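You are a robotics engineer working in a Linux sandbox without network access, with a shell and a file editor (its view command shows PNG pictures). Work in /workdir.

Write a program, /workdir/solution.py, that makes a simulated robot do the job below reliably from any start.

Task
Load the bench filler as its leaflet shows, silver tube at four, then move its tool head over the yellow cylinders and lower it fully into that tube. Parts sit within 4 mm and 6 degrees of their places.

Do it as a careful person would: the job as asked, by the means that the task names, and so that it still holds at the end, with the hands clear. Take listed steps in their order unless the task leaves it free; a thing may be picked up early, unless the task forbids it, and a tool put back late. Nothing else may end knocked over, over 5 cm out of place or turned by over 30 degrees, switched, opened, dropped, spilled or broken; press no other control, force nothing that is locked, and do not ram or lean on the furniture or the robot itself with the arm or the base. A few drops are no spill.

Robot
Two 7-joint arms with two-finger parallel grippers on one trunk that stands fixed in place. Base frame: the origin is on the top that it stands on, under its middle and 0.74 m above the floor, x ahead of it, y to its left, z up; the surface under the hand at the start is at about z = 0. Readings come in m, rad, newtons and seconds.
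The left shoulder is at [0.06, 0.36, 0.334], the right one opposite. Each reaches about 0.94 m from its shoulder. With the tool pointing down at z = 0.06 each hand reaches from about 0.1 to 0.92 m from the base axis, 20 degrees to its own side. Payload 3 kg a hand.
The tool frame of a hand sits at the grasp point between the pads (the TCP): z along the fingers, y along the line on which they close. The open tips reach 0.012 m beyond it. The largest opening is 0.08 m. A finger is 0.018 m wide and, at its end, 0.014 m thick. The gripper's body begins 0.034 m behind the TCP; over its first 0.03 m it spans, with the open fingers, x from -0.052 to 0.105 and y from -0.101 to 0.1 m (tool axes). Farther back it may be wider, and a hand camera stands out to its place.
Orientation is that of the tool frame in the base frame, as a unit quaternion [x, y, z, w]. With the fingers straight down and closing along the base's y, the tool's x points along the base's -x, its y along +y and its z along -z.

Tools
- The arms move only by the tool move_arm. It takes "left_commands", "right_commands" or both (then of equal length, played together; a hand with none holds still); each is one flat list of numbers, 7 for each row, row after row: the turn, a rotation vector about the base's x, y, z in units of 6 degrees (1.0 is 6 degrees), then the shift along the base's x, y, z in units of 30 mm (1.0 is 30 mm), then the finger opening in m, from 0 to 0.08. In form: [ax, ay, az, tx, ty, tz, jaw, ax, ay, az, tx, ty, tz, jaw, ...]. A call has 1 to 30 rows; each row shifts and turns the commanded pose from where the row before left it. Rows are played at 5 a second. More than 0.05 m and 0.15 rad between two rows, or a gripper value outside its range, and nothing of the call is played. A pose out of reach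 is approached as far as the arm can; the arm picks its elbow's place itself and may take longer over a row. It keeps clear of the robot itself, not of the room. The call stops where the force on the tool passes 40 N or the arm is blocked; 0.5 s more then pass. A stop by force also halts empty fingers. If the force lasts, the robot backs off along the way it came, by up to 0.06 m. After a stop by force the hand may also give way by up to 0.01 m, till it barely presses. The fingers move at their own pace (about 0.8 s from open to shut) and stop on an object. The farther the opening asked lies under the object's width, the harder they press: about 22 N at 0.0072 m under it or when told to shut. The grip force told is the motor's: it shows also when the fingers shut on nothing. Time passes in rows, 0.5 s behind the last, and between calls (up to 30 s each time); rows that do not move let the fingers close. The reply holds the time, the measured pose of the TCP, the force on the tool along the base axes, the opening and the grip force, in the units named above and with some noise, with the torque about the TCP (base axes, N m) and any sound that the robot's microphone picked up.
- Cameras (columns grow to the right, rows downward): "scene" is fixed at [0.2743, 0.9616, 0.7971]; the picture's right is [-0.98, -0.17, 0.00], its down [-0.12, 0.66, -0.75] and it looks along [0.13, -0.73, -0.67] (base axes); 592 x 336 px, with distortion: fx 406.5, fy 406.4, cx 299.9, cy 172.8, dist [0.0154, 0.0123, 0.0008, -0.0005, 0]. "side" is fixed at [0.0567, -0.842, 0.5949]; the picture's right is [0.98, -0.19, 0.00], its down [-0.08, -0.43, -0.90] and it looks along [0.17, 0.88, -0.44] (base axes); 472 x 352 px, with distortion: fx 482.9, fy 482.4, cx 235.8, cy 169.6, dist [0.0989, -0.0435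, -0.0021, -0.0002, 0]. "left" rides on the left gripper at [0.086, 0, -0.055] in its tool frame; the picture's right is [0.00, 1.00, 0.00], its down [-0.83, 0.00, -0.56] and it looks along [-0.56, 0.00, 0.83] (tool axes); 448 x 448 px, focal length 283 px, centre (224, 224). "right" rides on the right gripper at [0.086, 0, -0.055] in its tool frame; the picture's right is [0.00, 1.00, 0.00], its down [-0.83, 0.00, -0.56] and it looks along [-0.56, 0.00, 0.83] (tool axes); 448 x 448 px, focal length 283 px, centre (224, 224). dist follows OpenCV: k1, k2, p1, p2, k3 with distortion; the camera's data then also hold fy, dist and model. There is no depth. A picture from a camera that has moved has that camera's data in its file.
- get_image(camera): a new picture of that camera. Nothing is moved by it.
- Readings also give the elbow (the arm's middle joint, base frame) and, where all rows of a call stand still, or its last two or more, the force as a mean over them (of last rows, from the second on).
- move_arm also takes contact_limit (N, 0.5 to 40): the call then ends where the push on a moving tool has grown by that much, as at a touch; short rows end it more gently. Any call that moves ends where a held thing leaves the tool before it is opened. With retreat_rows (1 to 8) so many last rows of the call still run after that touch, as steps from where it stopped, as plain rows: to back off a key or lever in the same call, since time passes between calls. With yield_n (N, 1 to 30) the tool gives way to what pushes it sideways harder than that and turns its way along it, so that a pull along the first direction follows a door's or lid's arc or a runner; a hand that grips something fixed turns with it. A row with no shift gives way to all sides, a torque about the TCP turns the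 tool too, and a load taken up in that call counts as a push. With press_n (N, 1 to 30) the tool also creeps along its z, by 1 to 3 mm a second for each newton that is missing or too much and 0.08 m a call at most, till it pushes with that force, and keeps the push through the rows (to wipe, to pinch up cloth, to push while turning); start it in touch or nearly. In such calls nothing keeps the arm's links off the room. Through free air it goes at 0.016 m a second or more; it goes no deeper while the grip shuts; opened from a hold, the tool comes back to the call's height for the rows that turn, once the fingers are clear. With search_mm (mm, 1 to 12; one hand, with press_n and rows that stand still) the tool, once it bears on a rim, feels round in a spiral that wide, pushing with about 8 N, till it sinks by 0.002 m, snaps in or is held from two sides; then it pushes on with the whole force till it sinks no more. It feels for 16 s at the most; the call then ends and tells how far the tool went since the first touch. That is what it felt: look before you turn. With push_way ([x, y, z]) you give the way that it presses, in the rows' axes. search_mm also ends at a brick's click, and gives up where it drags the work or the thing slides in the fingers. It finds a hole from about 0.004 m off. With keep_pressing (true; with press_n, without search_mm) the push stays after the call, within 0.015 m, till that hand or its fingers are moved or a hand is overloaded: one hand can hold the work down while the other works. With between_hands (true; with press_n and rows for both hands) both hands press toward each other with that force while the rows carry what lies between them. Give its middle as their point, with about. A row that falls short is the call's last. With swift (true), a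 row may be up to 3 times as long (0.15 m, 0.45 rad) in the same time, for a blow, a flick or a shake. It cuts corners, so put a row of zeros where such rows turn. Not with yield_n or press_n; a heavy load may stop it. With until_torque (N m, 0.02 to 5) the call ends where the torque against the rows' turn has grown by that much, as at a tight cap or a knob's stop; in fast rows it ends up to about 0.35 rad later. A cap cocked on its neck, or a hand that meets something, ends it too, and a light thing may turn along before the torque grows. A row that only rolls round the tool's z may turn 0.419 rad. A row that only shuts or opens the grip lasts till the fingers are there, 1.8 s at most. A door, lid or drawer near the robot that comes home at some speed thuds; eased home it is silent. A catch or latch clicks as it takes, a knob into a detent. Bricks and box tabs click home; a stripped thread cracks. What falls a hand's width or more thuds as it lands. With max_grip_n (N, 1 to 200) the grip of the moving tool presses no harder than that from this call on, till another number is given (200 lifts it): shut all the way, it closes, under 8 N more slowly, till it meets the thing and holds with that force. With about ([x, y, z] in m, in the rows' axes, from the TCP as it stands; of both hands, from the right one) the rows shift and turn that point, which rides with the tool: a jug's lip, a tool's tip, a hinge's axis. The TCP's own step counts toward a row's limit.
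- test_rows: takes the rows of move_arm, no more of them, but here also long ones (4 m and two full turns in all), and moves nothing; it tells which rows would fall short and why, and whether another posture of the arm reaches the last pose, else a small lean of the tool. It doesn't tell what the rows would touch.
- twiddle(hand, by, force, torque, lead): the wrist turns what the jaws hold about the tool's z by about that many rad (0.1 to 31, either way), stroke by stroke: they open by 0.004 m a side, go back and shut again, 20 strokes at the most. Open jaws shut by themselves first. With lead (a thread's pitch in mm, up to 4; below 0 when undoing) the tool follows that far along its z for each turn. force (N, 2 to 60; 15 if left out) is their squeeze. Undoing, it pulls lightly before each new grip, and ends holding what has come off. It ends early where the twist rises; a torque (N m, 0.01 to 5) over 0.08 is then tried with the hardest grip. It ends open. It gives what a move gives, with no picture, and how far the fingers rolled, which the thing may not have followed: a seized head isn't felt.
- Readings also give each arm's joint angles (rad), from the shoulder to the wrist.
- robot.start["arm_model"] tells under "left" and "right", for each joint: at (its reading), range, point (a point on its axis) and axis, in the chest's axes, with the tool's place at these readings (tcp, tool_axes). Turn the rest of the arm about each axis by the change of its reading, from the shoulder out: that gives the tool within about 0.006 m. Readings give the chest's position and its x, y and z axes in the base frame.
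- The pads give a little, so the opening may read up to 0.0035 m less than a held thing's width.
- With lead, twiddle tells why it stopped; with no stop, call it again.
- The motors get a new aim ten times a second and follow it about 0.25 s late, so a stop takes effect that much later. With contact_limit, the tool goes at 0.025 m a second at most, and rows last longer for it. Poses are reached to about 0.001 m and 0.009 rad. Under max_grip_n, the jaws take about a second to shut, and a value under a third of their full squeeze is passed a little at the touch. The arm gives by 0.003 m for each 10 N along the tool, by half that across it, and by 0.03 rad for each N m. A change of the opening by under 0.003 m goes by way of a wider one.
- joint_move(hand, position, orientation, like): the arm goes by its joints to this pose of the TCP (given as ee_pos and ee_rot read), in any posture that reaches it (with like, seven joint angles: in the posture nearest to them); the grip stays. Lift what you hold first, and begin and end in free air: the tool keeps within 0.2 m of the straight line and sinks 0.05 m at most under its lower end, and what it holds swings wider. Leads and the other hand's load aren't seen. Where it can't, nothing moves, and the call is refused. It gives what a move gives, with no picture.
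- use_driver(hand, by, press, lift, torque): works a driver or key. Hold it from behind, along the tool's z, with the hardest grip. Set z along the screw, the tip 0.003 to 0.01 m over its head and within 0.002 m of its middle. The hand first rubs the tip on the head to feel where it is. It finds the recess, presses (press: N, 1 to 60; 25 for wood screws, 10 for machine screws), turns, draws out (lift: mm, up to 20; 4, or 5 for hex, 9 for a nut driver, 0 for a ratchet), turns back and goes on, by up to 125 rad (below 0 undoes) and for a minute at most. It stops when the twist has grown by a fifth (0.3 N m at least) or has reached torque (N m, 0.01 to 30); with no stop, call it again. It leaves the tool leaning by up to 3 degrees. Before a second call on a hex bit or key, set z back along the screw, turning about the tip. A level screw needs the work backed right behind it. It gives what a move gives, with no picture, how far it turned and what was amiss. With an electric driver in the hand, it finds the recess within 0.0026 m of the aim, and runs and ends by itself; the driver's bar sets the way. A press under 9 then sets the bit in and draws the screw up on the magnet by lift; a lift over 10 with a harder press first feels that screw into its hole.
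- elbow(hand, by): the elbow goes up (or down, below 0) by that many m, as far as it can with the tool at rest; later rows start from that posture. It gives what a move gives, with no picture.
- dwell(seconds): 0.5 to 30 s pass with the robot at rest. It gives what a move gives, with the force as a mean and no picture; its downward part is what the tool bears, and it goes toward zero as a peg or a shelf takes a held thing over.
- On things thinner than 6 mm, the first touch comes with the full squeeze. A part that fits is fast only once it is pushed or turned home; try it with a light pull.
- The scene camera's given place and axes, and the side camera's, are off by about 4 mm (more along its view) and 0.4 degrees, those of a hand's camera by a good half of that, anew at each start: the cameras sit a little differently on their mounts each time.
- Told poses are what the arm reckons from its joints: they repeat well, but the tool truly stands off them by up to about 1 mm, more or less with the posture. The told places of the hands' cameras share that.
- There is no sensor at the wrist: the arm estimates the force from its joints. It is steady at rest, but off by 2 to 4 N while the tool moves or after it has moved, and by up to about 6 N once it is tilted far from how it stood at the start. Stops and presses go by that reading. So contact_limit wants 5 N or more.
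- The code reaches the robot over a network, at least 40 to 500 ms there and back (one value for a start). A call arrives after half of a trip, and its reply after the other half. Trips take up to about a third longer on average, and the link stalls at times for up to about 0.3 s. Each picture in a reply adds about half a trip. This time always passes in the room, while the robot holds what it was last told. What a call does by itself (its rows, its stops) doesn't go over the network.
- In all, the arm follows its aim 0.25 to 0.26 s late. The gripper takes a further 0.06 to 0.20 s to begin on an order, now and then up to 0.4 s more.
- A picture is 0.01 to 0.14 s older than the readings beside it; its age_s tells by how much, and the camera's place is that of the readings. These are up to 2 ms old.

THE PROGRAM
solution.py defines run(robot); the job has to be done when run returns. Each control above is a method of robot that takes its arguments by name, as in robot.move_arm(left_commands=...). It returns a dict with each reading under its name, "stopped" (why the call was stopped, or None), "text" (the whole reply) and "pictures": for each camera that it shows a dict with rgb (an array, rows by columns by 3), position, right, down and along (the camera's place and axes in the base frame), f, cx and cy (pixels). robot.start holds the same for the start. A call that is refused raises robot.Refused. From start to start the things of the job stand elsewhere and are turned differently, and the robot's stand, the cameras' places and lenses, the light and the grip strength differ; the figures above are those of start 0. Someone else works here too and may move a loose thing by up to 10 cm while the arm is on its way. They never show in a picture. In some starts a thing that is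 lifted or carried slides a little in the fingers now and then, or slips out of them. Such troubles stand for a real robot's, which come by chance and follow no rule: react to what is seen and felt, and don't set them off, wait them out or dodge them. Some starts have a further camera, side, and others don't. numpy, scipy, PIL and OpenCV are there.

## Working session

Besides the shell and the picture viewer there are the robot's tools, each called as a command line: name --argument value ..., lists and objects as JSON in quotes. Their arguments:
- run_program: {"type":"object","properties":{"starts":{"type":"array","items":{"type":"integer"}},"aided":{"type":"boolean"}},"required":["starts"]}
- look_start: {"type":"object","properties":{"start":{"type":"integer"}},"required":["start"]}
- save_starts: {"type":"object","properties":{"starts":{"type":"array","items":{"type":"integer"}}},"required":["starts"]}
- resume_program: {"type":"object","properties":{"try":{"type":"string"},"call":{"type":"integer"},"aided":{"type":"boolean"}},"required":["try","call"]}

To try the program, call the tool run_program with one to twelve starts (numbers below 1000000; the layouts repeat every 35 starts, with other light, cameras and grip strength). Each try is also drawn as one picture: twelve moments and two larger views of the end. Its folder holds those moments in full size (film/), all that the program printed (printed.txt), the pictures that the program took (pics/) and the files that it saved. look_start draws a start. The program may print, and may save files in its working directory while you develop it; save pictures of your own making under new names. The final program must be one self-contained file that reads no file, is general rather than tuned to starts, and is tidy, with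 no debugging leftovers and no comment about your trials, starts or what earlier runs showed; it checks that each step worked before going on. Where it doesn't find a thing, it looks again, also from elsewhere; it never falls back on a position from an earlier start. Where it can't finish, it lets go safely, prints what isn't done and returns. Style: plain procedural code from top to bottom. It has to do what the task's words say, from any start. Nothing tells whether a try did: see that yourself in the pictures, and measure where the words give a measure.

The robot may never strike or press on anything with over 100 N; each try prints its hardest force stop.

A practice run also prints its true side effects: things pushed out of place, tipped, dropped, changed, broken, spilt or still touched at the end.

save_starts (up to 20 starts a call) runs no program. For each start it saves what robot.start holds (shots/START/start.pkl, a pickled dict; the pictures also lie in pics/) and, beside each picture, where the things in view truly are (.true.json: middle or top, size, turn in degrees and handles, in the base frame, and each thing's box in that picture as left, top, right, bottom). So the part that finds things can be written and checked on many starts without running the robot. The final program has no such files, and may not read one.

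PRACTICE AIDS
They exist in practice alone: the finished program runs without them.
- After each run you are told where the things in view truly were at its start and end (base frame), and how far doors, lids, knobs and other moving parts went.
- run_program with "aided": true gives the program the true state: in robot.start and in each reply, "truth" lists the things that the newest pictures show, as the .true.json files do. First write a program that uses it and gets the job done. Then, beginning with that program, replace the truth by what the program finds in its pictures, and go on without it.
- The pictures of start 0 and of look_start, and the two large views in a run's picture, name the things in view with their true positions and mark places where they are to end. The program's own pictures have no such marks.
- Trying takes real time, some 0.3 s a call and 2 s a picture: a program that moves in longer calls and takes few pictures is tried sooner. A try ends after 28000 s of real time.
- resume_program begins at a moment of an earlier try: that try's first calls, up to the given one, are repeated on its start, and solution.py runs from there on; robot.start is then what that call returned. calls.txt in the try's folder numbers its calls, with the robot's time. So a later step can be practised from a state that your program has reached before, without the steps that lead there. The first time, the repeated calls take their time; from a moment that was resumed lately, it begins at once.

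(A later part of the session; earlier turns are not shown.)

```bash
cd /workdir && cat src/d_plan.py src/g_main.py | head -c 29000
```

```text
# ---------------------------------------------------------------- choosing grips

GRIP_HEIGHT = {"holder": 0.058, "tube": 0.102}
LOWER_GRIPS = {"holder": [0.03], "tube": [0.058, 0.014]}
WIDTH = {"holder": 2 * HOLDER_RADIUS, "tube": 0.025}
PICK_JAW = {"holder": 0.068, "tube": 0.042}
PUT_JAW = {"holder": 0.06, "tube": 0.04}
ENTRY = {"holder": 0.014, "tube": 0.068}
HOME = {"holder": 0.002, "tube": 0.006}
LEAST_RISE = {"holder": 0.04, "tube": 0.07}
RISE = {"holder": 0.05, "tube": 0.085}
HARD = 5.0
SPINS = np.arange(0, 360, 15)
SYMMETRY = {"holder": 90, "tube": 15}
STROKES = np.arange(0, 0.125, 0.01)
GRID = 0.005

# Degrees between the fingers and a lying part; at the blind ones the camera looks along it.
LEANS, BLIND_LEANS = (-90, -30, 0, 20, 35, 45, 55, 65, 90), (-75, -60)

# Where the foot of a carried tube can pass the head: x in the filler's frame, and height.
GATES = ((-0.115, 0.13), (-0.095, 0.175), (-0.115, 0.175), (-0.095, 0.205), (-0.07, 0.24),
         (-0.06, 0.28), (0.135, 0.13), (0.11, 0.18), (0.11, 0.21))


def stances(job, hand, poses, solids, jaw, sweep=None):
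    """Free postures for any of the tool poses: for each, the pose's index, its angles, its cost."""
    index, found = [], [np.zeros((0, 7))]
    for k in np.flatnonzero(hand_gaps(hand, poses, solids, jaw) > 0.002):
        q = postures(job, hand, poses[k])
        q = q[strain(job, q) < strain(job, q[:1]) + 1.5]
        q = q[np.sort(np.unique(np.round(q[:, [2, 4]] / 0.45), axis=0, return_index=True)[1])][:12]
        index += [k] * len(q)
        found.append(q)
    index, q = np.array(index, int), np.vstack(found)
    if not len(q):
        return index, q, np.zeros(0)
    gap = clearance(job, hand, q, solids, jaw, sweep=sweep)
    cost = strain(job, q) + 4 * np.maximum(0, 1 - gap / 0.014) ** 2 + 0.5 * (1 - gap / 0.03) ** 2
    for failed in job["trouble"][hand]:
        apart = (links(q)[0][4] - links(failed)[0][4]) * [1, 1, 0.3]
        cost += 2 * np.exp(-(length(apart) / 0.05) ** 2)
    free = gap > 0.002
    return index[free], q[free], cost[free]


def is_free(job, hand, pose, jaw, without=()):
    """Whether the arm can take the tool from where it is to a pose nearby and has room there."""
    track = follow(job, hand, joints(job, hand), [pose])
    return (track is not None and clearance(job, hand, track, obstacles(job, hand, without), jaw,
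                                            sweep=UP * 0.03)[0] > 0)


def cheapest(plans):
    return min(plans, key=lambda plan: plan["cost"], default=None)


def plan_pick(job, part, target):
    """The easiest way to take a part so that it can go to the target, or None."""
    kind, options = part["kind"], []
    sweep = UP * LEAST_RISE[kind]
    standing, to_lie = tilt(part["pose"]) < 0.3, bool(tilt(target) > 1)
    leans = range(-30, 31, 10) if standing else LEANS + BLIND_LEANS * (kind == "holder" or to_lie)
    source = shifted(part["pose"], UP * 0.004 * (not standing))
    heights = [GRIP_HEIGHT[kind]] + LOWER_GRIPS[kind] * to_lie
    for hand, lean, height in itertools.product(HANDS, leans, heights):
        solids = obstacles(job, hand, [part["name"]])
        grips = [frame(UP * height, pointing(spin, lean)) for spin in SPINS]
        i, from_q, from_cost = stances(job, hand, source @ grips, solids, PICK_JAW[kind], sweep)
        if not len(i):
            continue
        j, to_q, to_cost = stances(job, hand, target @ grips, solids, PUT_JAW[kind], sweep)
        if not len(j):
            continue
        onward = to_cost + 0.3 * length(from_q[:, None] - to_q)
        onward[(SPINS[i, None] - SPINS[j]) % SYMMETRY[kind] != 0] = np.inf
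        cost = (from_cost + onward.min(axis=1) + standing * max(-lean / 60, lean / 25)
                + 0.8 * (lean in BLIND_LEANS) + 0.6 * (hand != job["busy"]))
        options += [(cost[k], hand, source @ grips[i[k]], from_q[k])
                    for k in np.argsort(cost)[:5] if np.isfinite(cost[k])]
    for cost, hand, pose, q in sorted(options, key=lambda option: option[0]):
        hover = above(job, hand, q, PICK_JAW[kind], LEAST_RISE[kind], RISE[kind])
        if hover is not None:
            return {"part": part, "target": target, "hand": hand, "pose": pose, "hover": hover,
                    "cost": cost}
    return None


def plan_hovers(job, hand, poses, jaw, least, most, without=()):
    """(cost, hand, tool pose, posture above it) for the easiest of the tool poses."""
    index, q, cost = stances(job, hand, poses, obstacles(job, hand, without), jaw, UP * least)
    cost = cost + 0.3 * length(q - joints(job, hand)) + 0.6 * (hand != job["busy"])
    options = [(cost[k], hand, poses[index[k]], above(job, hand, q[k], jaw, least, most))
               for k in np.argsort(cost)[:8]]
    return [option for option in options if option[3] is not None]


def plan_put(job, hand, part, target):
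    """The hovers from which the held part can be lowered on to the target."""
    kind = part["kind"]
    poses = [target @ frame(rot=turn(2, np.radians(spin))) @ inverse(part["grip"])
             for spin in range(0, 360, SYMMETRY[kind])]
    return plan_hovers(job, hand, poses, PUT_JAW[kind], LEAST_RISE[kind], RISE[kind])


def plan_bypass(job, hand, part, target):
    """A short free chain of postures that takes a held part past the head to a hover, or none.

    The way over the filler counts more than that over the bare table in front of it.
    """
    def price(chain):
        path = links(np.linspace(chain[:-1], chain[1:], 4))[0][6] * MIRROR[hand] + job["shoulder"][hand]
        over = apply(inverse(head), (path[1:] + path[:-1]) / 2)[..., 0] > LABEL_X
        return (np.sum(length(np.diff(path, axis=0)) * (1 + 0.8 * over))
                + 0.03 * length(np.diff(chain, axis=0)).sum())

    @functools.cache
    def is_clear(a, b):
        return leg_is_free(job, hand, np.array(a), np.array(b), solids, load, 0.014)

    def beside(q, *shift):
        return follow(job, hand, q, [shifted(tool_at(job, hand, q), head[:3, :3] @ shift)])

    start, jaw = joints(job, hand), opening(job, hand)
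    head = job["filler"] @ frame((0, job["carriage"], 0))
    if not (inverse(head) @ target)[1, 3] < 0 < (inverse(head) @ tool(job, hand))[1, 3] - 0.04:
        return []
    solids = obstacles(job, hand) + arm_solids(job, OTHER[hand])
    load, hovers = part_balls(part["kind"], part["grip"]), plan_put(job, hand, part, target)
    poses = [head @ frame((x, 0, z), turn(2, np.radians(spin))) @ inverse(part["grip"])
             for x, z in GATES for spin in SPINS]
    _, gates, cost = stances(job, hand, poses, solids, jaw)
    if not hovers or not len(gates):
        return []
    lifts = [[start]] + [[start, beside(start, 0, 0, up)] for up in (0.04, 0.09, 0.14, 0.19)]
    chains = []
    for k in np.flatnonzero(clearance(job, hand, gates, solids, jaw, load) > 0.014):
        ease, _, _, hover = min(hovers, key=lambda option: option[0] + length(option[3] - gates[k]))
        before, after = beside(gates[k], 0, 0.06, 0), beside(gates[k], 0, -0.07, 0)
        for pieces in itertools.product(lifts, ([gates[k]], [gates[k], after], [before, after]),
                                        ([hover], [beside(hover, -0.1, 0.04, 0.025), hover])):
            if all(stop is not None for stop in sum(pieces, [])):
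                chain = np.vstack(sum(pieces, []))
                chains.append((price(chain) + 0.02 * (cost[k] + ease + len(chain)), chain))
    for _, chain in sorted(chains, key=lambda option: option[0]):
        if all(is_clear(tuple(a), tuple(b)) for a, b in zip(chain, chain[1:])):
            log("bypass", len(chain), "price %.2f" % _)  #DBG
            return chain[1:]
    log("NO BYPASS")  #DBG
    return []


def way_to_open(job, part, points):
    """For each of the points, how far the part would have to be pushed from there to open table."""
    def room(*heights):
        taken = [distance(solid, cells + UP * z) < 0
                 for solid in scenery(job, [part["name"]]) for z in heights]
        return GRID * ndimage.distance_transform_edt(~np.any(taken, axis=0))

    cells = np.moveaxis(np.mgrid[-0.15:WALL_X + 0.02:GRID, -0.7:1.1:GRID, 0:1][..., 0], 0, -1)
    along = apply(inverse(job["filler"]), cells)[..., 1]
    body = part_balls(part["kind"], part["pose"])
    is_open = ((room(0.06, 0.21) > 0.12) & (room(0.003) > 0.06) & (cells[..., 0] > 0.15)
               & (along < RACK_Y))
    for shoulder in job["shoulder"].values():
        is_open &= length((cells - shoulder)[..., :2]) > 0.27
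    toll = np.where(room(max(np.min(body[:, 2] - body[:, 3]), 0) + 0.004) > GRID, GRID, 20 * GRID)
    for place in job["dead ends"]:
        toll += 4 * GRID * (length((cells - place)[..., :2]) < 0.025)
    far = np.where(is_open, 0.0, 2.0)
    for _ in range(200):
        far = np.minimum(far, cv2.erode(far, cv2.getStructuringElement(cv2.MORPH_CROSS, (3, 3))) + toll)
    return sample(far, (points - cells[0, 0])[..., 1::-1] / GRID)


def push_lines(job, part):
    """(way of the part, way of the fingers, free strokes) for pushes along and across a part.

    An edge beside the part may guide it straight, and a slanted push at its end swings it out.
    """
    middle, lines, standing = middle_of(part["kind"], part["pose"]), [], tilt(part["pose"]) < 0.3
    axis = (inverse(job["filler"]) @ part["pose"])[:3, 2]
    heading = np.pi / 4 if standing else np.arctan2(axis[1], axis[0])
    askew = (heading + np.pi / 4) % (np.pi / 2) - np.pi / 4
    for swing, quarter in itertools.product([0] + [-askew] * bool(standing or 0.03 < abs(askew) < 0.45),
                                            range(4)):
        body = part_balls(part["kind"], frame(middle, turn(2, swing)) @ frame(-middle) @ part["pose"])
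        way = job["filler"][:3, :3] @ turn(2, heading + swing + quarter * np.pi / 2)[:, 0]
        gap = gaps(body[:, :3] + UP * 0.002 + STROKES[:, None, None] * way, body[:, 3],
                   scenery(job, [part["name"]]))
        count = np.cumprod(gap > min(gap[0], 0) - 0.003).sum()
        lines += [(way, turn(2, np.radians(slant)) @ way, count if slant == 0 else min(count, 8))
                  for slant in ([0] if standing or quarter % 2 else [0, -30, 30]) if count > 3]
    return lines


def push_poses(hand, part, way, stroke, solids):
    """Tool poses just behind a part, and for each how much of the stroke has room for the hand."""
    across, span = np.cross(UP, way), abs(np.cross(UP, way) @ part["pose"][:3, 2]) * HEIGHT[part["kind"]]
    rots = [pointing(np.degrees(np.arctan2(way[1], way[0])) + yaw, lean) @ turn(0, roll)
            for yaw in range(0, 360, 30) for lean in range(-50, 70, 10)
            for roll in ([0, -0.35, 0.35] if lean % 30 == 0 else [0])]
    starts = []
    for aside in np.array([0, -1, 1]) * max(0.005, 0.3 * span):
        line = middle_of(part["kind"], part["pose"]) + across * aside - way * np.mgrid[0:0.1:100j][:, None]
        edge = line[np.argmax(np.min([distance(s, line) for s in part_solids(part)], axis=0) > 0)]
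        starts += [edge - 0.011 * way + UP * up for up in (0.001, 0.008, 0.013)]
    poses = np.array([frame(start, rot) @ frame(-UP * 0.005) for start in starts for rot in rots])
    close = np.arange(len(poses))
    for _ in range(10):
        close = close[hand_gaps(hand, poses[close], part_solids(part), 0) < 0.003]
        poses[close, :3, 3] -= 0.003 * way
    free, going = np.zeros(len(poses), int), np.delete(np.arange(len(poses)), close)
    for shift in stroke:
        going = going[hand_gaps(hand, frame(shift) @ poses[going], solids, 0) > 0.002]
        free[going] += 1
    best = free.reshape(len(starts), -1).argmax(axis=0) * len(rots) + np.arange(len(rots))
    best = best[free[best] > 2]
    return poses[best], free[best]


def push_stances(job, hand, part, way, stroke):
    """(cost, tool pose, hover, share of the stroke) for ways to push a part with shut fingers."""
    solids, options = obstacles(job, hand, [part["name"]]), []
    poses, free = push_poses(hand, part, way, stroke, solids)
    index, q, cost = stances(job, hand, poses, solids, 0, UP * 0.06)
    cost += (2 * np.abs(poses[index, :3, 0] @ way * (poses[index, :3, 1] @ way))
             + 40 * (poses[index, 2, 3] - middle_of(part["kind"], part["pose"])[2]))
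    for k in np.argsort(cost - 0.5 * free[index])[:20]:
        pose, track = poses[index[k]], [q[k]]
        for shift in stroke[1:free[index[k]]]:
            step = follow(job, hand, track[-1], [shifted(pose, shift)])
            if step is None or clearance(job, hand, step, solids, 0)[0] < 0.002:
                break
            track.append(step[0])
        hover = above(job, hand, q[k], 0, 0.06, 0.06)
        if hover is not None and len(track) > 2:
            options.append((cost[k], pose, hover, len(track)))
            if len(track) == free[index[k]]:
                break
    return options


def plan_push(job, part):
    """The push that takes a part farthest toward open table, where it can be gripped, or None."""
    lines, plans = push_lines(job, part), []
    shifts = np.reshape([STROKES[:, None] * (way + slanted) / 2 for way, slanted, _ in lines],
                        (-1, len(STROKES), 3))
    far = way_to_open(job, part, middle_of(part["kind"], part["pose"]) + shifts)
    gains = [(row - STROKES * (0.1 + length(way - slanted) / 4))[:count]
             for row, (way, slanted, count) in zip(np.minimum(far[:, :1] - far, 1.5 * STROKES), lines)]
    for gain, (way, slanted, _) in sorted(zip(gains, lines), key=lambda pair: -pair[0].max()):
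        stroke = STROKES[:4 + np.argmax(gain[3:]), None] * slanted
        for hand in HANDS * bool(gain.max() > (cheapest(plans)["gain"] if plans else 0)):
            plans += [{"part": part, "way": stroke[count - 1], "hand": hand, "pose": pose,
                       "hover": hover, "gain": gain[count - 1], "cost": cost - 50 * gain[count - 1]}
                      for cost, pose, hover, count in push_stances(job, hand, part, way, stroke)
                      if gain[count - 1] > 0]
    return cheapest(plans)


# ---------------------------------------------------------------- looking round

# Views that together show the table round the filler from several sides: x and y in the
# filler's frame, the reach, and the hand's yaw and lean in degrees.
LOOKOUTS = ((-0.3, -0.3, 0.38, 90, -25), (0, -0.3, 0.38, 90, 0), (0, 0, 0.42, 0, -10),
            (-0.15, -0.1, 0.5, 180, 0), (0, 0.1, 0.5, 135, -25), (0.1, 0.25, 0.38, 135, 0),
            (0.1, 0.25, 0.38, -135, 0), (0, 0.25, 0.5, -90, 0), (-0.15, 0.4, 0.38, -90, 0),
            (-0.3, 0.25, 0.5, -45, 0), (0, 0.36, 0.42, 0, -25))
PATCH = block(both(0.06), both(0.06), [0.03])


def look(job, points, reach, yaws, leans, hands=HANDS):
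    """A picture of points from the easiest of the given sides that shows them, or None."""
    points = np.atleast_2d(points)
    sight = apply(CAMERA, reach * unit(np.array([0, -0.1, 1])))
    poses = [frame(points.mean(axis=0), pointing(yaw, lean)) @ frame(-sight)
             for yaw in yaws for lean in leans]
    unseen = np.array([hidden((pose @ CAMERA)[:3, 3], points, finger_solids(pose, OPEN)
                              + scenery({**job, "parts": []}, FLOORS)).mean() for pose in poses])
    for _ in range(3):
        options = []
        for hand in hands:
            index, q, cost = stances(job, hand, poses, obstacles(job, hand) + [layer(0.125)], OPEN)
            cost += 6 * unseen[index] + 0.3 * length(q - joints(job, hand)) + (hand != job["busy"])
            options += [(price, hand, posture) for price, posture in zip(cost, q)]
        if not options:
            break
        _, hand, q = min(options, key=lambda option: option[0])
        if bring(job, hand, q, job["jaw"][hand]):
            set_jaw(job, hand, OPEN)
            log("look", hand, points.mean(axis=0), reach)  #DBG
            return shoot(job, hand)
    log("NO VIEW", points.mean(axis=0), reach, yaws, leans)  #DBG
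    return None


def facing(job, yaws):
    """Yaws that are given from the filler's front, as yaws in the base frame."""
    return np.degrees(np.arctan2(job["filler"][1, 0], job["filler"][0, 0])) + np.array(yaws)


def find_filler(job):
    """Finds the filler, then fixes its pose and the cameras' mounts from views all round it."""
    for x, y in itertools.product((0.33, 0.45), (0.25, 0.1, 0.4, -0.05, -0.25)):
        view = look(job, (x, y, 0), 0.55, (0, -20, 20), [-25])
        job["filler"] = view and spot_filler(view)
        if job["filler"] is not None:
            break
    else:
        return False
    job["filler"] = upright(job["filler"], 0.0)
    sightings = []
    for hand, side in (("left", -1), ("right", 1)):
        for reach, yaws, leans in ((0.25, [0], (-10, -20)), (0.42, (60, 45), [-25]),
                                   (0.26, (90, 80), (-25, -20)), (0.27, (180, 165, 150), (-30, -25))):
            view = look(job, apply(job["filler"], LABELS), reach, facing(job, side * np.array(yaws)),
                        leans, [hand])
            note(tag="cal")  #DBG
            seen = view and spot_filler(view)
            if seen is not None and length(np.concatenate(difference(seen, job["filler"]))) < 0.05:
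                sightings.append((view, seen))
    if len(sightings) >= 3:
        job["mount"], job["filler"] = fit_mounts(sightings)
    return len(sightings) >= 3


def look_at_nests(job, kind):
    row = [middle_of(kind, seat(job["filler"], kind, nest)) for nest in NEST_Y]
    return look(job, row, 0.32, facing(job, (0, -10, 10)), (0, -10))


def holder_views(job):
    """Pictures of the places where missing holders may be, the likeliest first."""
    if job["last seen"] is not None:
        yield look(job, job["last seen"] * [1, 1, 0] + PATCH, 0.33, facing(job, range(-90, 91, 30)), (0, -10))
        yield look_at_nests(job, "holder")
    for yaws, leans in (((0, -30, 30, -60, 60), [-25]), ((-90, 90, -120, 120, 180), (-25, -10))):
        for x, y in ((-0.08, -0.25), (-0.12, -0.02), (0, -0.45), (-0.05, 0.25), (0.15, 0.25),
                     (0.08, 0), (-0.25, -0.3), (-0.3, -0.05), (-0.15, 0.4)):
            yield look(job, apply(job["filler"], PATCH + (x, y, 0)), 0.42, facing(job, yaws), leans)


def seek_holders(job):
    """Looks round until all holders are known or no view is left."""
    for view in filter(None, holder_views(job)):
        note(tag="seek holder")  #DBG
        review(job, view, loose(job, "holder"))
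        find_holders(job, view)
        if len(parts_of(job, "holder")) >= len(NEST_Y):
            break


def tube_views(job):
    """Sets of pictures from the lookouts: from the few that best show the last known place, then all.

    The first round's pictures are kept, since a tube that is lost later stands out against them.
    """
    def remoteness(view):
        patch = (job["filler"][:3, 3] if job["last seen"] is None else job["last seen"] * [1, 1, 0]) + PATCH
        shown = visible(view, patch, in_front(job, [view], patch))
        return -np.sum(shown / length(patch - view["pose"][:3, 3]))

    if not job["lookouts"]:
        for x, y, reach, yaw, lean in LOOKOUTS:
            view = look(job, apply(job["filler"], (x, y, 0.03)), reach, facing(job, [yaw]), [lean])
            note(tag="ref")  #DBG
            job["lookouts"] += filter(None, [view])
        yield [compared(view, view) for view in job["lookouts"]]
    views, lookouts = [], sorted(job["lookouts"], key=remoteness)
    for some in (lookouts[:5], lookouts[5:]):
        for before in sorted(some, key=lambda view: (view["hand"] != job["busy"], view["joints"][6])):
            if bring(job, before["hand"], before["joints"], OPEN):
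                views.append(compared(shoot(job, before["hand"]), before))
                note(tag="new"); log("look")  #DBG
        yield views


def seek_tubes(job):
    """Finds anew all tubes that aren't known to stand in the rack or in a holder."""
    settled = [part for part in job["parts"] if part["kind"] == "holder" or part["state"] == "seated"]
    for views in filter(None, tube_views(job)):
        job["parts"] = list(settled)
        keep(job, views)  #DBG
        if find_tubes(job, views):
            break


# ---------------------------------------------------------------- loading

BARE_SPOTS = ((-0.13, -0.2), (-0.02, -0.3), (-0.13, -0.08), (-0.13, -0.32), (-0.02, -0.4),
              (0.22, 0.34))


def is_holding(job, hand, kind):
    return job["jaw"][hand] == 0 and abs(opening(job, hand) - WIDTH[kind]) < 0.0035


def withdraw(job, hand, kind, pose):
    rise(job, hand, pose[2, 3] + LEAST_RISE[kind], pose[2, 3] + RISE[kind])


def take(job, plan):
    """Looks at a part from close by and grips it; returns whether it is in the hand."""
    hand, part = plan["hand"], plan["part"]
    kind, expected = part["kind"], part["pose"]
    if (not bring(job, hand, plan["hover"], PICK_JAW[kind])
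            or straight(job, hand, shifted(plan["pose"], UP * LEAST_RISE[kind]))):
        return False
    view = shoot(job, hand)
    note(tag="hover " + kind)  #DBG
    review(job, view, loose(job, kind) if kind == "holder" else [part])
    if kind == "holder":
        find_holders(job, view)
    if part_at(job, kind, expected) is not part or seated_at(job, part):
        return False
    found = aligned(kind, part["pose"], expected)
    pose = found @ inverse(expected) @ plan["pose"]
    shift, swing = difference(plan["pose"], pose)
    log("  adjust", (1000 * shift).round(1), np.degrees(swing).round(1))  #DBG
    if (length(shift) > 0.012 or length(swing) > 0.15
            or not is_free(job, hand, pose, PICK_JAW[kind], [part["name"]])):
        return False
    straight(job, hand, shifted(pose, UP * 0.036))
    if straight(job, hand, pose, 0.025, contact_limit=8):
        straight(job, hand, pose, 0.01, contact_limit=8)
    if length(difference(tool(job, hand), pose)[0]) < 0.004:
        set_jaw(job, hand, 0)
    if not is_holding(job, hand, kind):
        log("NOT GRIPPED", opening(job, hand), difference(tool(job, hand), pose)[0])  #DBG
        job["trouble"][hand].append(joints(job, hand))
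        forget(job, part)
        return False
    part.update(grip=inverse(tool(job, hand)) @ found, clear=True, views=[])
    return True


def measure(job, hand, part, target):
    """Sees how the held part sits in the hand; returns the target as the same picture shows it."""
    kind, view = part["kind"], shoot(job, hand)
    note(tag="held " + kind)  #DBG
    if not is_holding(job, hand, kind):
        return target
    tcp = tool(job, hand)
    pose, part["clear"] = fit_held(job, view, kind, tcp @ part["grip"], tcp)
    part["grip"] = inverse(tcp) @ pose
    held = part_solids({"kind": kind, "pose": pose})
    shape, pose, without = "tray", job["filler"], ["tray", "strip"]
    if kind == "tube":
        shape, pose = "sunk holder", target @ frame(-UP * BORE_FLOOR)
        without = [holder["name"] for holder in parts_of(job, "holder")
                   if holder is part_at(job, "holder", pose)]
    if not without or floor_at(job, target[:3, 3]) < NEST_RIM:
        return target
    seen, share = fit([view], shape, pose, [5e-4, 5e-4, 5e-5, 1e-5, 1e-5, 0.001],
                      scenery(job, without) + held, (5, 3, 3), inverse(pose) @ target)
    log("  target share %.2f" % share, (1000 * (seen @ inverse(pose) @ target - target)[:3, 3]).round(1), (seen @ inverse(pose) @ target)[:3, 3])  #DBG
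    return seen @ inverse(pose) @ target if share > 0.7 else target


def line_up(job, hand, part, target):
    """Brings the held part square over the target; returns the tool pose that seats it, or None."""
    kind, seen = part["kind"], None
    for _ in range(8):
        if not is_holding(job, hand, kind) or not (part["clear"] or tilt(target) > 1):
            break
        now, grip = tool(job, hand), part["grip"]
        goal = aligned(kind, target if seen is None else seen, now @ grip) @ inverse(grip)
        entry = shifted(goal, UP * ENTRY[kind])
        shift, swing = difference(now, entry)
        if length(shift[:2]) < 0.04 and length(swing) < 0.4 and is_free(job, hand, goal, PUT_JAW[kind]):
            if seen is not None:
                if shift[2] < -0.01:
                    straight(job, hand, shifted(entry, -UP * shift[2]), 0.05)
                if is_holding(job, hand, kind):
                    straight(job, hand, entry, 0.07)
                if length(shift) < 0.003 and length(swing) < 0.03 and is_holding(job, hand, kind):
                    return goal
        else:
            options = plan_put(job, hand, part, target)
            if not options:
                break
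            log("put plan cost %.2f" % options[0][0], options[0][3].round(2))  #DBG
            if seen is not None:
                withdraw(job, hand, kind, goal)
            if not travel(job, hand, options[0][3], part_balls(kind, part["grip"])):
                continue
        seen = measure(job, hand, part, target)
    return None


def put(job, hand, part, target):
    """Lowers the held part on to the target; returns whether it went all the way down."""
    kind = part["kind"]
    for attempt in range(4):
        goal = line_up(job, hand, part, target)
        if goal is None:
            break
        log("  before", (1000 * difference(goal, tool(job, hand))[0]).round(1), np.degrees(difference(goal, tool(job, hand))[1]).round(2))  #DBG
        straight(job, hand, shifted(goal, -UP * 0.002), 0.02, contact_limit=6)
        if attempt and is_holding(job, hand, kind) and (tool(job, hand) - goal)[2, 3] > HOME[kind]:
            play(job, hand, still(2), press_n=8, search_mm=4, push_way=[0, 0, -1])
            job["aim"][hand] = tool(job, hand)
        log("  down", (1000 * difference(goal, tool(job, hand))[0]).round(1), force(job, hand))  #DBG
        if not is_holding(job, hand, kind):
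            break
        off = (tool(job, hand) - goal)[:3, 3]
        if off[2] < HOME[kind] and length(off[:2]) < 0.01:
            return True
        rise(job, hand, goal[2, 3] + ENTRY[kind])
    return False


def has_room(job, part, target):
    others = [solid for other in loose(job, part["kind"]) if other is not part
              for solid in part_solids(other)]
    body = part_balls(part["kind"], target)
    return all(np.all(distance(solid, body[:, :3] + UP * up) > body[:, 3])
               for solid in others for up in (0, 0.05))


def spare_places(job, part):
    """Free places where a part can be set down, to be gripped anew."""
    spots = sorted([job["filler"] @ frame((x, y, 0)) for x, y in BARE_SPOTS],
                   key=lambda spot: length((spot - part["pose"])[:3, 3]))
    places = [spot @ frame(rot=turn(2, heading))
              for spot in spots for heading in ((0, 0.8) if part["kind"] == "holder" else [0])]
    places += [spot @ frame(rot=turn(2, heading)) @ LYING[part["kind"]]
               for spot in spots[:3] for heading in np.radians(range(0, 360, 60))]
    return [place for place in places if has_room(job, part, place)]


def carry(job, plan):
    """Takes a part to its target, or else to a spare place, and looks at what came of it."""
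    hand, part, kind = plan["hand"], plan["part"], plan["part"]["kind"]
    log("CARRY", kind, part["name"], hand, "cost %.2f" % plan["cost"], plan["pose"][:3, 3], plan["pose"][:3, 2].round(2), "to", plan["target"][:3, 3], plan["hover"].round(2))  #DBG
    if not take(job, plan):
        set_jaw(job, hand, PICK_JAW[kind])
        withdraw(job, hand, kind, plan["pose"])
        return
    forget(job, part)
    withdraw(job, hand, kind, plan["pose"])
    for q in plan_bypass(job, hand, part, plan["target"]):
        if not is_holding(job, hand, kind) or not swing_to(job, hand, q):
            break
    for target in [plan["target"]] + spare_places(job, part):
        if put(job, hand, part, target):
            part["pose"] = target
            part["state"] = "lying" if tilt(target) > 1 else "standing"
            job["parts"].append(part)
            job["last seen"], job["disproved"] = None, []
            break
        if not is_holding(job, hand, kind):
            log("LOST", kind, tool(job, hand)[:3, 3], opening(job, hand))  #DBG
            job["last seen"] = tool(job, hand)[:3, 3]
            break
    else:
        straight(job, hand, shifted(tool(job, hand), -UP * tool(job, hand)[2, 3]), 0.02, contact_limit=6)
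    set_jaw(job, hand, PUT_JAW[kind])
    withdraw(job, hand, kind, target @ frame(UP * GRIP_HEIGHT[kind]))
    view = shoot(job, hand)
    note(tag="left " + kind)  #DBG
    review(job, view, [part] * is_known(job, part))
    if len(parts_of(job, "holder")) < len(NEST_Y):
        find_holders(job, view)


def push(job, plan):
    """Pushes a part a short way with the shut fingers; it then has to be found anew."""
    hand, pose, part = plan["hand"], plan["pose"], plan["part"]
    log("PUSH", part["kind"], hand, "cost %.2f" % plan["cost"], pose[:3, 3], pose[:3, 2].round(2), plan["way"], plan["hover"].round(2))  #D
```

```bash
cd /workdir && cat src/d_plan.py src/g_main.py | tail -c +29001; cat src/dbg.py
```

```text
BG
    expected = middle_of(part["kind"], part["pose"])
    if not bring(job, hand, plan["hover"], 0):
        return
    review(job, shoot(job, hand), [part])
    note(tag="push")  #DBG
    if not is_known(job, part) or length(middle_of(part["kind"], part["pose"]) - expected) > 0.008:
        return
    for goal in (pose, shifted(pose, plan["way"])):
        straight(job, hand, goal, 0.02, contact_limit=8)
        if length(difference(tool(job, hand), goal)[0]) > 0.005:
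            job["trouble"][hand].append(joints(job, hand))
            break
    straight(job, hand, shifted(pose, UP * (tool(job, hand) - pose)[2, 3]), 0.05)
    rise(job, hand, pose[2, 3] + 0.06)
    part["pose"] = shifted(part["pose"], plan["way"])
    forget(job, part)


def plan_regrip(job, part):
    """The easiest way to set a part down where it can be gripped for its nest, or None."""
    kind, plans = part["kind"], []
    nests = sorted(set(unfilled(job, kind)) & set(nests_for(part)))
    if nests and plan_pick(job, part, part["pose"]):
        for place in spare_places(job, part):
            plan = plan_pick(job, part, place)
            then = plan and plan_pick(job, {**part, "pose": place}, seat(job["filler"], kind, nests[-1]))
            if then:
                plans.append({**plan, "cost": (plan["cost"] + then["cost"]) / 2})
            if plans and cheapest(plans)["cost"] < 2 + len(plans) / 2:
                break
    return cheapest(plans)


def plan_seating(job, parts):
    """The easiest way to take one of the parts to a nest, the farthest free one if it can be."""
    kind, plans = parts[0]["kind"], []
    for nest, part in itertools.product(unfilled(job, kind)[::1 if kind == "holder" else -1], parts):
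        target = seat(job["filler"], kind, nest)
        if nest in nests_for(part) and has_room(job, part, target):
            plans += filter(None, [plan_pick(job, part, target)])
        if plans and cheapest(plans)["cost"] < 2 + len(plans):
            break
    return cheapest(plans)


def moves(job, kind):
    """Plans in the order of their urgency: first for parts astray or in the way on the filler."""
    def urgency(part):
        return part["state"] == "seated", -floor_at(job, middle_of(kind, part["pose"]))

    near = (job["filler"] if kind == "holder" else rack_slots(job)[0])[:3, 3]
    parts = sorted(loose(job, kind), key=lambda part: (urgency(part), length(part["pose"][:3, 3] - near)))
    for _, group in itertools.groupby(parts, urgency):
        group = list(group)
        yield plan_seating(job, group)
        for part in group:
            yield plan_regrip(job, part)
            yield plan_push(job, part)


def next_move(job, kind):
    """The first easy plan, else the least hard one, else None."""
    hard = []
    for plan in filter(None, moves(job, kind)):
        if plan["cost"] < HARD:
            return plan
        hard.append(plan)
    if not hard:
        job["dead ends"] += [middle_of(kind, part["pose"]) for part in loose(job, kind)]
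    return cheapest(hard or filter(None, [plan_push(job, part) for part in loose(job, kind)]))


def load(job, kind, seek):
    """Fills all nests with parts of a kind; returns whether a last look shows them seated."""
    stuck, known = 0, len(NEST_Y)
    for _ in range(45):
        if not unfilled(job, kind):
            view = look_at_nests(job, kind)
            note(tag="row " + kind)  #DBG
            if view:
                review(job, view, parts_of(job, kind))
            if not unfilled(job, kind):
                return True
        if stuck or len(parts_of(job, kind)) < known:
            seek(job)
            known, job["last seen"] = len(parts_of(job, kind)), None
        plan = next_move(job, kind)
        if plan and "way" in plan:
            push(job, plan)
        elif plan:
            carry(job, plan)
        stuck = 0 if plan else stuck + 1
        if stuck == 2:
            job["disproved"] = []
        if stuck > 2:
            break
    return False


def load_holders(job):
    return load(job, "holder", seek_holders)


def load_tubes(job):
    return load(job, "tube", seek_tubes)


# ---------------------------------------------------------------- working the head

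def look_at_head(job):
    """Updates the carriage's place and the head's depth; returns whether the head was seen."""
    for y, reach, yaws in ((job["carriage"], 0.24, (0, -10, 10)), (job["carriage"], 0.3, (-25, 25)),
                           (0.15, 0.33, (0, -20, 20)), (-0.05, 0.33, (0, -20, 20))):
        view = look(job, apply(job["filler"], (HANDLE_X, y, HANDLE_TOP + 0.002 - job["lowered"])),
                    reach, facing(job, yaws), (15, 25))
        note(tag="head")  #DBG
        if view and spot_head(job, view):
            return True
    return False


def slide_carriage(job):
    """Slides the carriage by its knob over the silver tube; returns whether it is seen there."""
    for _ in range(4):
        if not look_at_head(job):
            break
        way = job["filler"][:3, 1] * (NEST_Y[SILVER_NEST] - job["carriage"])
        if length(way) < 0.0025:
            return True
        if job["lowered"] > 0.015:
            break
        poses = [job["filler"] @ frame((KNOB_X, job["carriage"], KNOB_Z), pointing(yaw))
                 for yaw in (0, 180)]
        options = [(cost, hand, pose, hover) for arm in HANDS
                   for cost, hand, pose, hover in plan_hovers(job, arm, poses, 0.06, 0.05, 0.05, ["knob"])
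                   if follow(job, hand, hover, [shifted(pose, way * s / 8) for s in range(9)])
                   is not None]
        if not options:
            break
        _, hand, pose, hover = min(options, key=lambda option: option[0])
        if bring(job, hand, hover, 0.06) and not straight(job, hand, pose, 0.025, contact_limit=10):
            set_jaw(job, hand, 0)
            log("knob", opening(job, hand), force(job, hand))  #DBG
            if abs(opening(job, hand) - 2 * KNOB_RADIUS) < 0.006:
                straight(job, hand, shifted(pose, way), 0.08)
                job["carriage"] += (tool(job, hand) - pose)[:3, 3] @ job["filler"][:3, 1]
                log("slid", job["carriage"], force(job, hand))  #DBG
            set_jaw(job, hand, 0.06)
        rise(job, hand, pose[2, 3] + 0.06)
    return False


def lower_head(job):
    """Presses the head down by its handle; returns whether it is felt and seen at its stop."""
    for _ in range(3):
        top = (HANDLE_X - 0.015, job["carriage"], HANDLE_TOP - job["lowered"])
        poses = [job["filler"] @ frame(top, pointing(yaw, lean)) @ frame((0, 0, -0.014))
                 for yaw in SPINS for lean in (-35, -25, -15, 0, 15, 25, 35)]
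        options = [option for hand in HANDS
                   for option in plan_hovers(job, hand, poses, 0, 0.03, 0.03, ["handle"])]
        if not options:
            break
        _, hand, pose, hover = min(options, key=lambda option: option[0])
        if not bring(job, hand, hover, 0):
            continue
        bottom = shifted(pose, -UP * (HEAD_STROKE - job["lowered"]))
        felt = (straight(job, hand, shifted(bottom, UP * 0.005), 0.02, contact_limit=15)
                or straight(job, hand, shifted(bottom, -UP * 0.012), 0.003, contact_limit=12))
        log("pressed", (1000 * difference(bottom, tool(job, hand))[0]).round(1), force(job, hand))  #DBG
        job["lowered"] = min(HEAD_STROKE, HEAD_STROKE + (bottom - tool(job, hand))[2, 3])
        rise(job, hand, pose[2, 3] + 0.03)
        if look_at_head(job) and felt and job["lowered"] > HEAD_STROKE - 0.003:
            return True
    return False


# ---------------------------------------------------------------- the job

STEPS = (("finding the filler", find_filler),
         ("setting the yellow holders into the nests", load_holders),
         ("setting the tubes into the holders", load_tubes),
         ("sliding the head to four", slide_carriage),
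         ("lowering the head into the silver tube", lower_head))


def run(robot):
    start = robot.start
    job = {"robot": robot, "now": start, "random": np.random.default_rng(0),
           "shoulder": {hand: np.add(start["arm_model"][hand]["point"][0], start["chest position"])
                        for hand in HANDS},
           "range": np.array(start["arm_model"]["left"]["range"]),
           "jaw": dict.fromkeys(HANDS, OPEN), "mount": dict.fromkeys(HANDS, np.eye(4)),
           "trouble": {hand: [] for hand in HANDS}, "busy": "left",
           "filler": None, "carriage": CARRIAGE_HOME, "lowered": 0.0,
           "parts": [], "names": itertools.count(), "last seen": None, "disproved": [],
           "dead ends": [], "lookouts": []}
    job["aim"] = {hand: tool(job, hand) for hand in HANDS}
    for hand in HANDS:
        rise(job, hand, KNOB_TOP + 0.08)
    for done, (_, step) in enumerate(STEPS):
        log("STEP", _)  #DBG
        if not step(job):
            print("Not done:", "; ".join(name for name, _ in STEPS[done:]))
            break
    else:
        print("Done: the filler is loaded and its head is down in the silver tube.")
    for hand in HANDS:
        park(job, hand)
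        set_jaw(job, hand, OPEN)


# ---- development wrapper
import pickle, time, traceback
np.set_printoptions(precision=4, suppress=True, linewidth=200)
_LOG = []
_PICS = []
_STATE = {"n": 0, "clock": 0}
def log(*a):
    _LOG.append("[%d %.0f p%d] " % (_STATE["n"], _STATE["clock"], len(_PICS) - 1) + " ".join(str(x) for x in a))
def note(**kw):
    _PICS[-1].setdefault("notes", []).append(kw)
_KEPT = []
def _light(job):
    return {**{k: v for k, v in job.items() if k not in ("robot", "now", "names", "lookouts")}, "parts": [{**p, "views": []} for p in job["parts"]], "now": {k: v for k, v in job["now"].items() if k not in ("pictures", "truth")}}
def keep(job, views):
    _KEPT.append((pickle.dumps(_light(job)), len(_PICS), len(views)))
def against(kind, pose):
    T = _PICS[-1].get("truth")
    if not T: return "at %s tilt %.0f" % (middle_of(kind, pose), np.degrees(tilt(pose)))
    T = [t for t in (T["things"] if isinstance(T, dict) else T) if ("tube" if kind == "tube" else "yellow cyl") in t["name"]]
    if not T: return "NO TRUTH"
    c = middle_of(kind, pose); t = min(T, key=lambda t: length(c - t["centre"]))
    ye = (np.degrees(np.arctan2(pose[1, 0], pose[0, 0])) - t["yaw"] + 45) % 90 - 45 if kind == "holder" and t["tilt"] < 20 else 0
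    return "true %s err %s tilt %.1f/%s yaw %.1f" % (t["centre"], (1000 * (c - t["centre"])).round(1), np.degrees(tilt(pose)), t["tilt"], ye)
class _Proxy:
    def __init__(self, robot):
        self._r = robot; self.start = robot.start; self.Refused = robot.Refused; self.last = robot.start
    def __getattr__(self, name):
        def f(**kw):
            try:
                r = getattr(self._r, name)(**kw)
            except self.Refused as e:
                log("REFUSED", name, e); raise
            _STATE["n"] += 1
            if _STATE["n"] > 1000 or time.process_time() - _STATE["t"] > 900: raise RuntimeError("dev budget")
            if "clock" in r:
                self.last = r; _STATE["clock"] = r["clock"]
                extra = [l for l in r["text"].split("\n") if not l.startswith(("clock", "left_", "right_", "chest", "head pan", "stops so far", "left joints", "right joints"))]
                if extra or r["stopped"]: log("TEXT", name, r["stopped"], extra)
            for c, p in r["pictures"].items():
                _PICS.append(dict(cam=c, pic=p, truth=r.get("truth"), n=_STATE["n"], now={k: v for k, v in self.last.items() if k not in ("pictures", "text", "truth")}))
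            return r
        return f
_run = run
def run(robot):
    t = _STATE["t"] = time.process_time()
    try:
        _run(_Proxy(robot))
    except Exception:
        log(traceback.format_exc()); print(traceback.format_exc()[-600:])
    log("cpu %.0f" % (time.process_time() - t))
    open("log.txt", "w").write("\n".join(_LOG) + "\n")
    pickle.dump(_PICS, open("P.pkl", "wb")); pickle.dump(_KEPT, open("K.pkl", "wb"))
```

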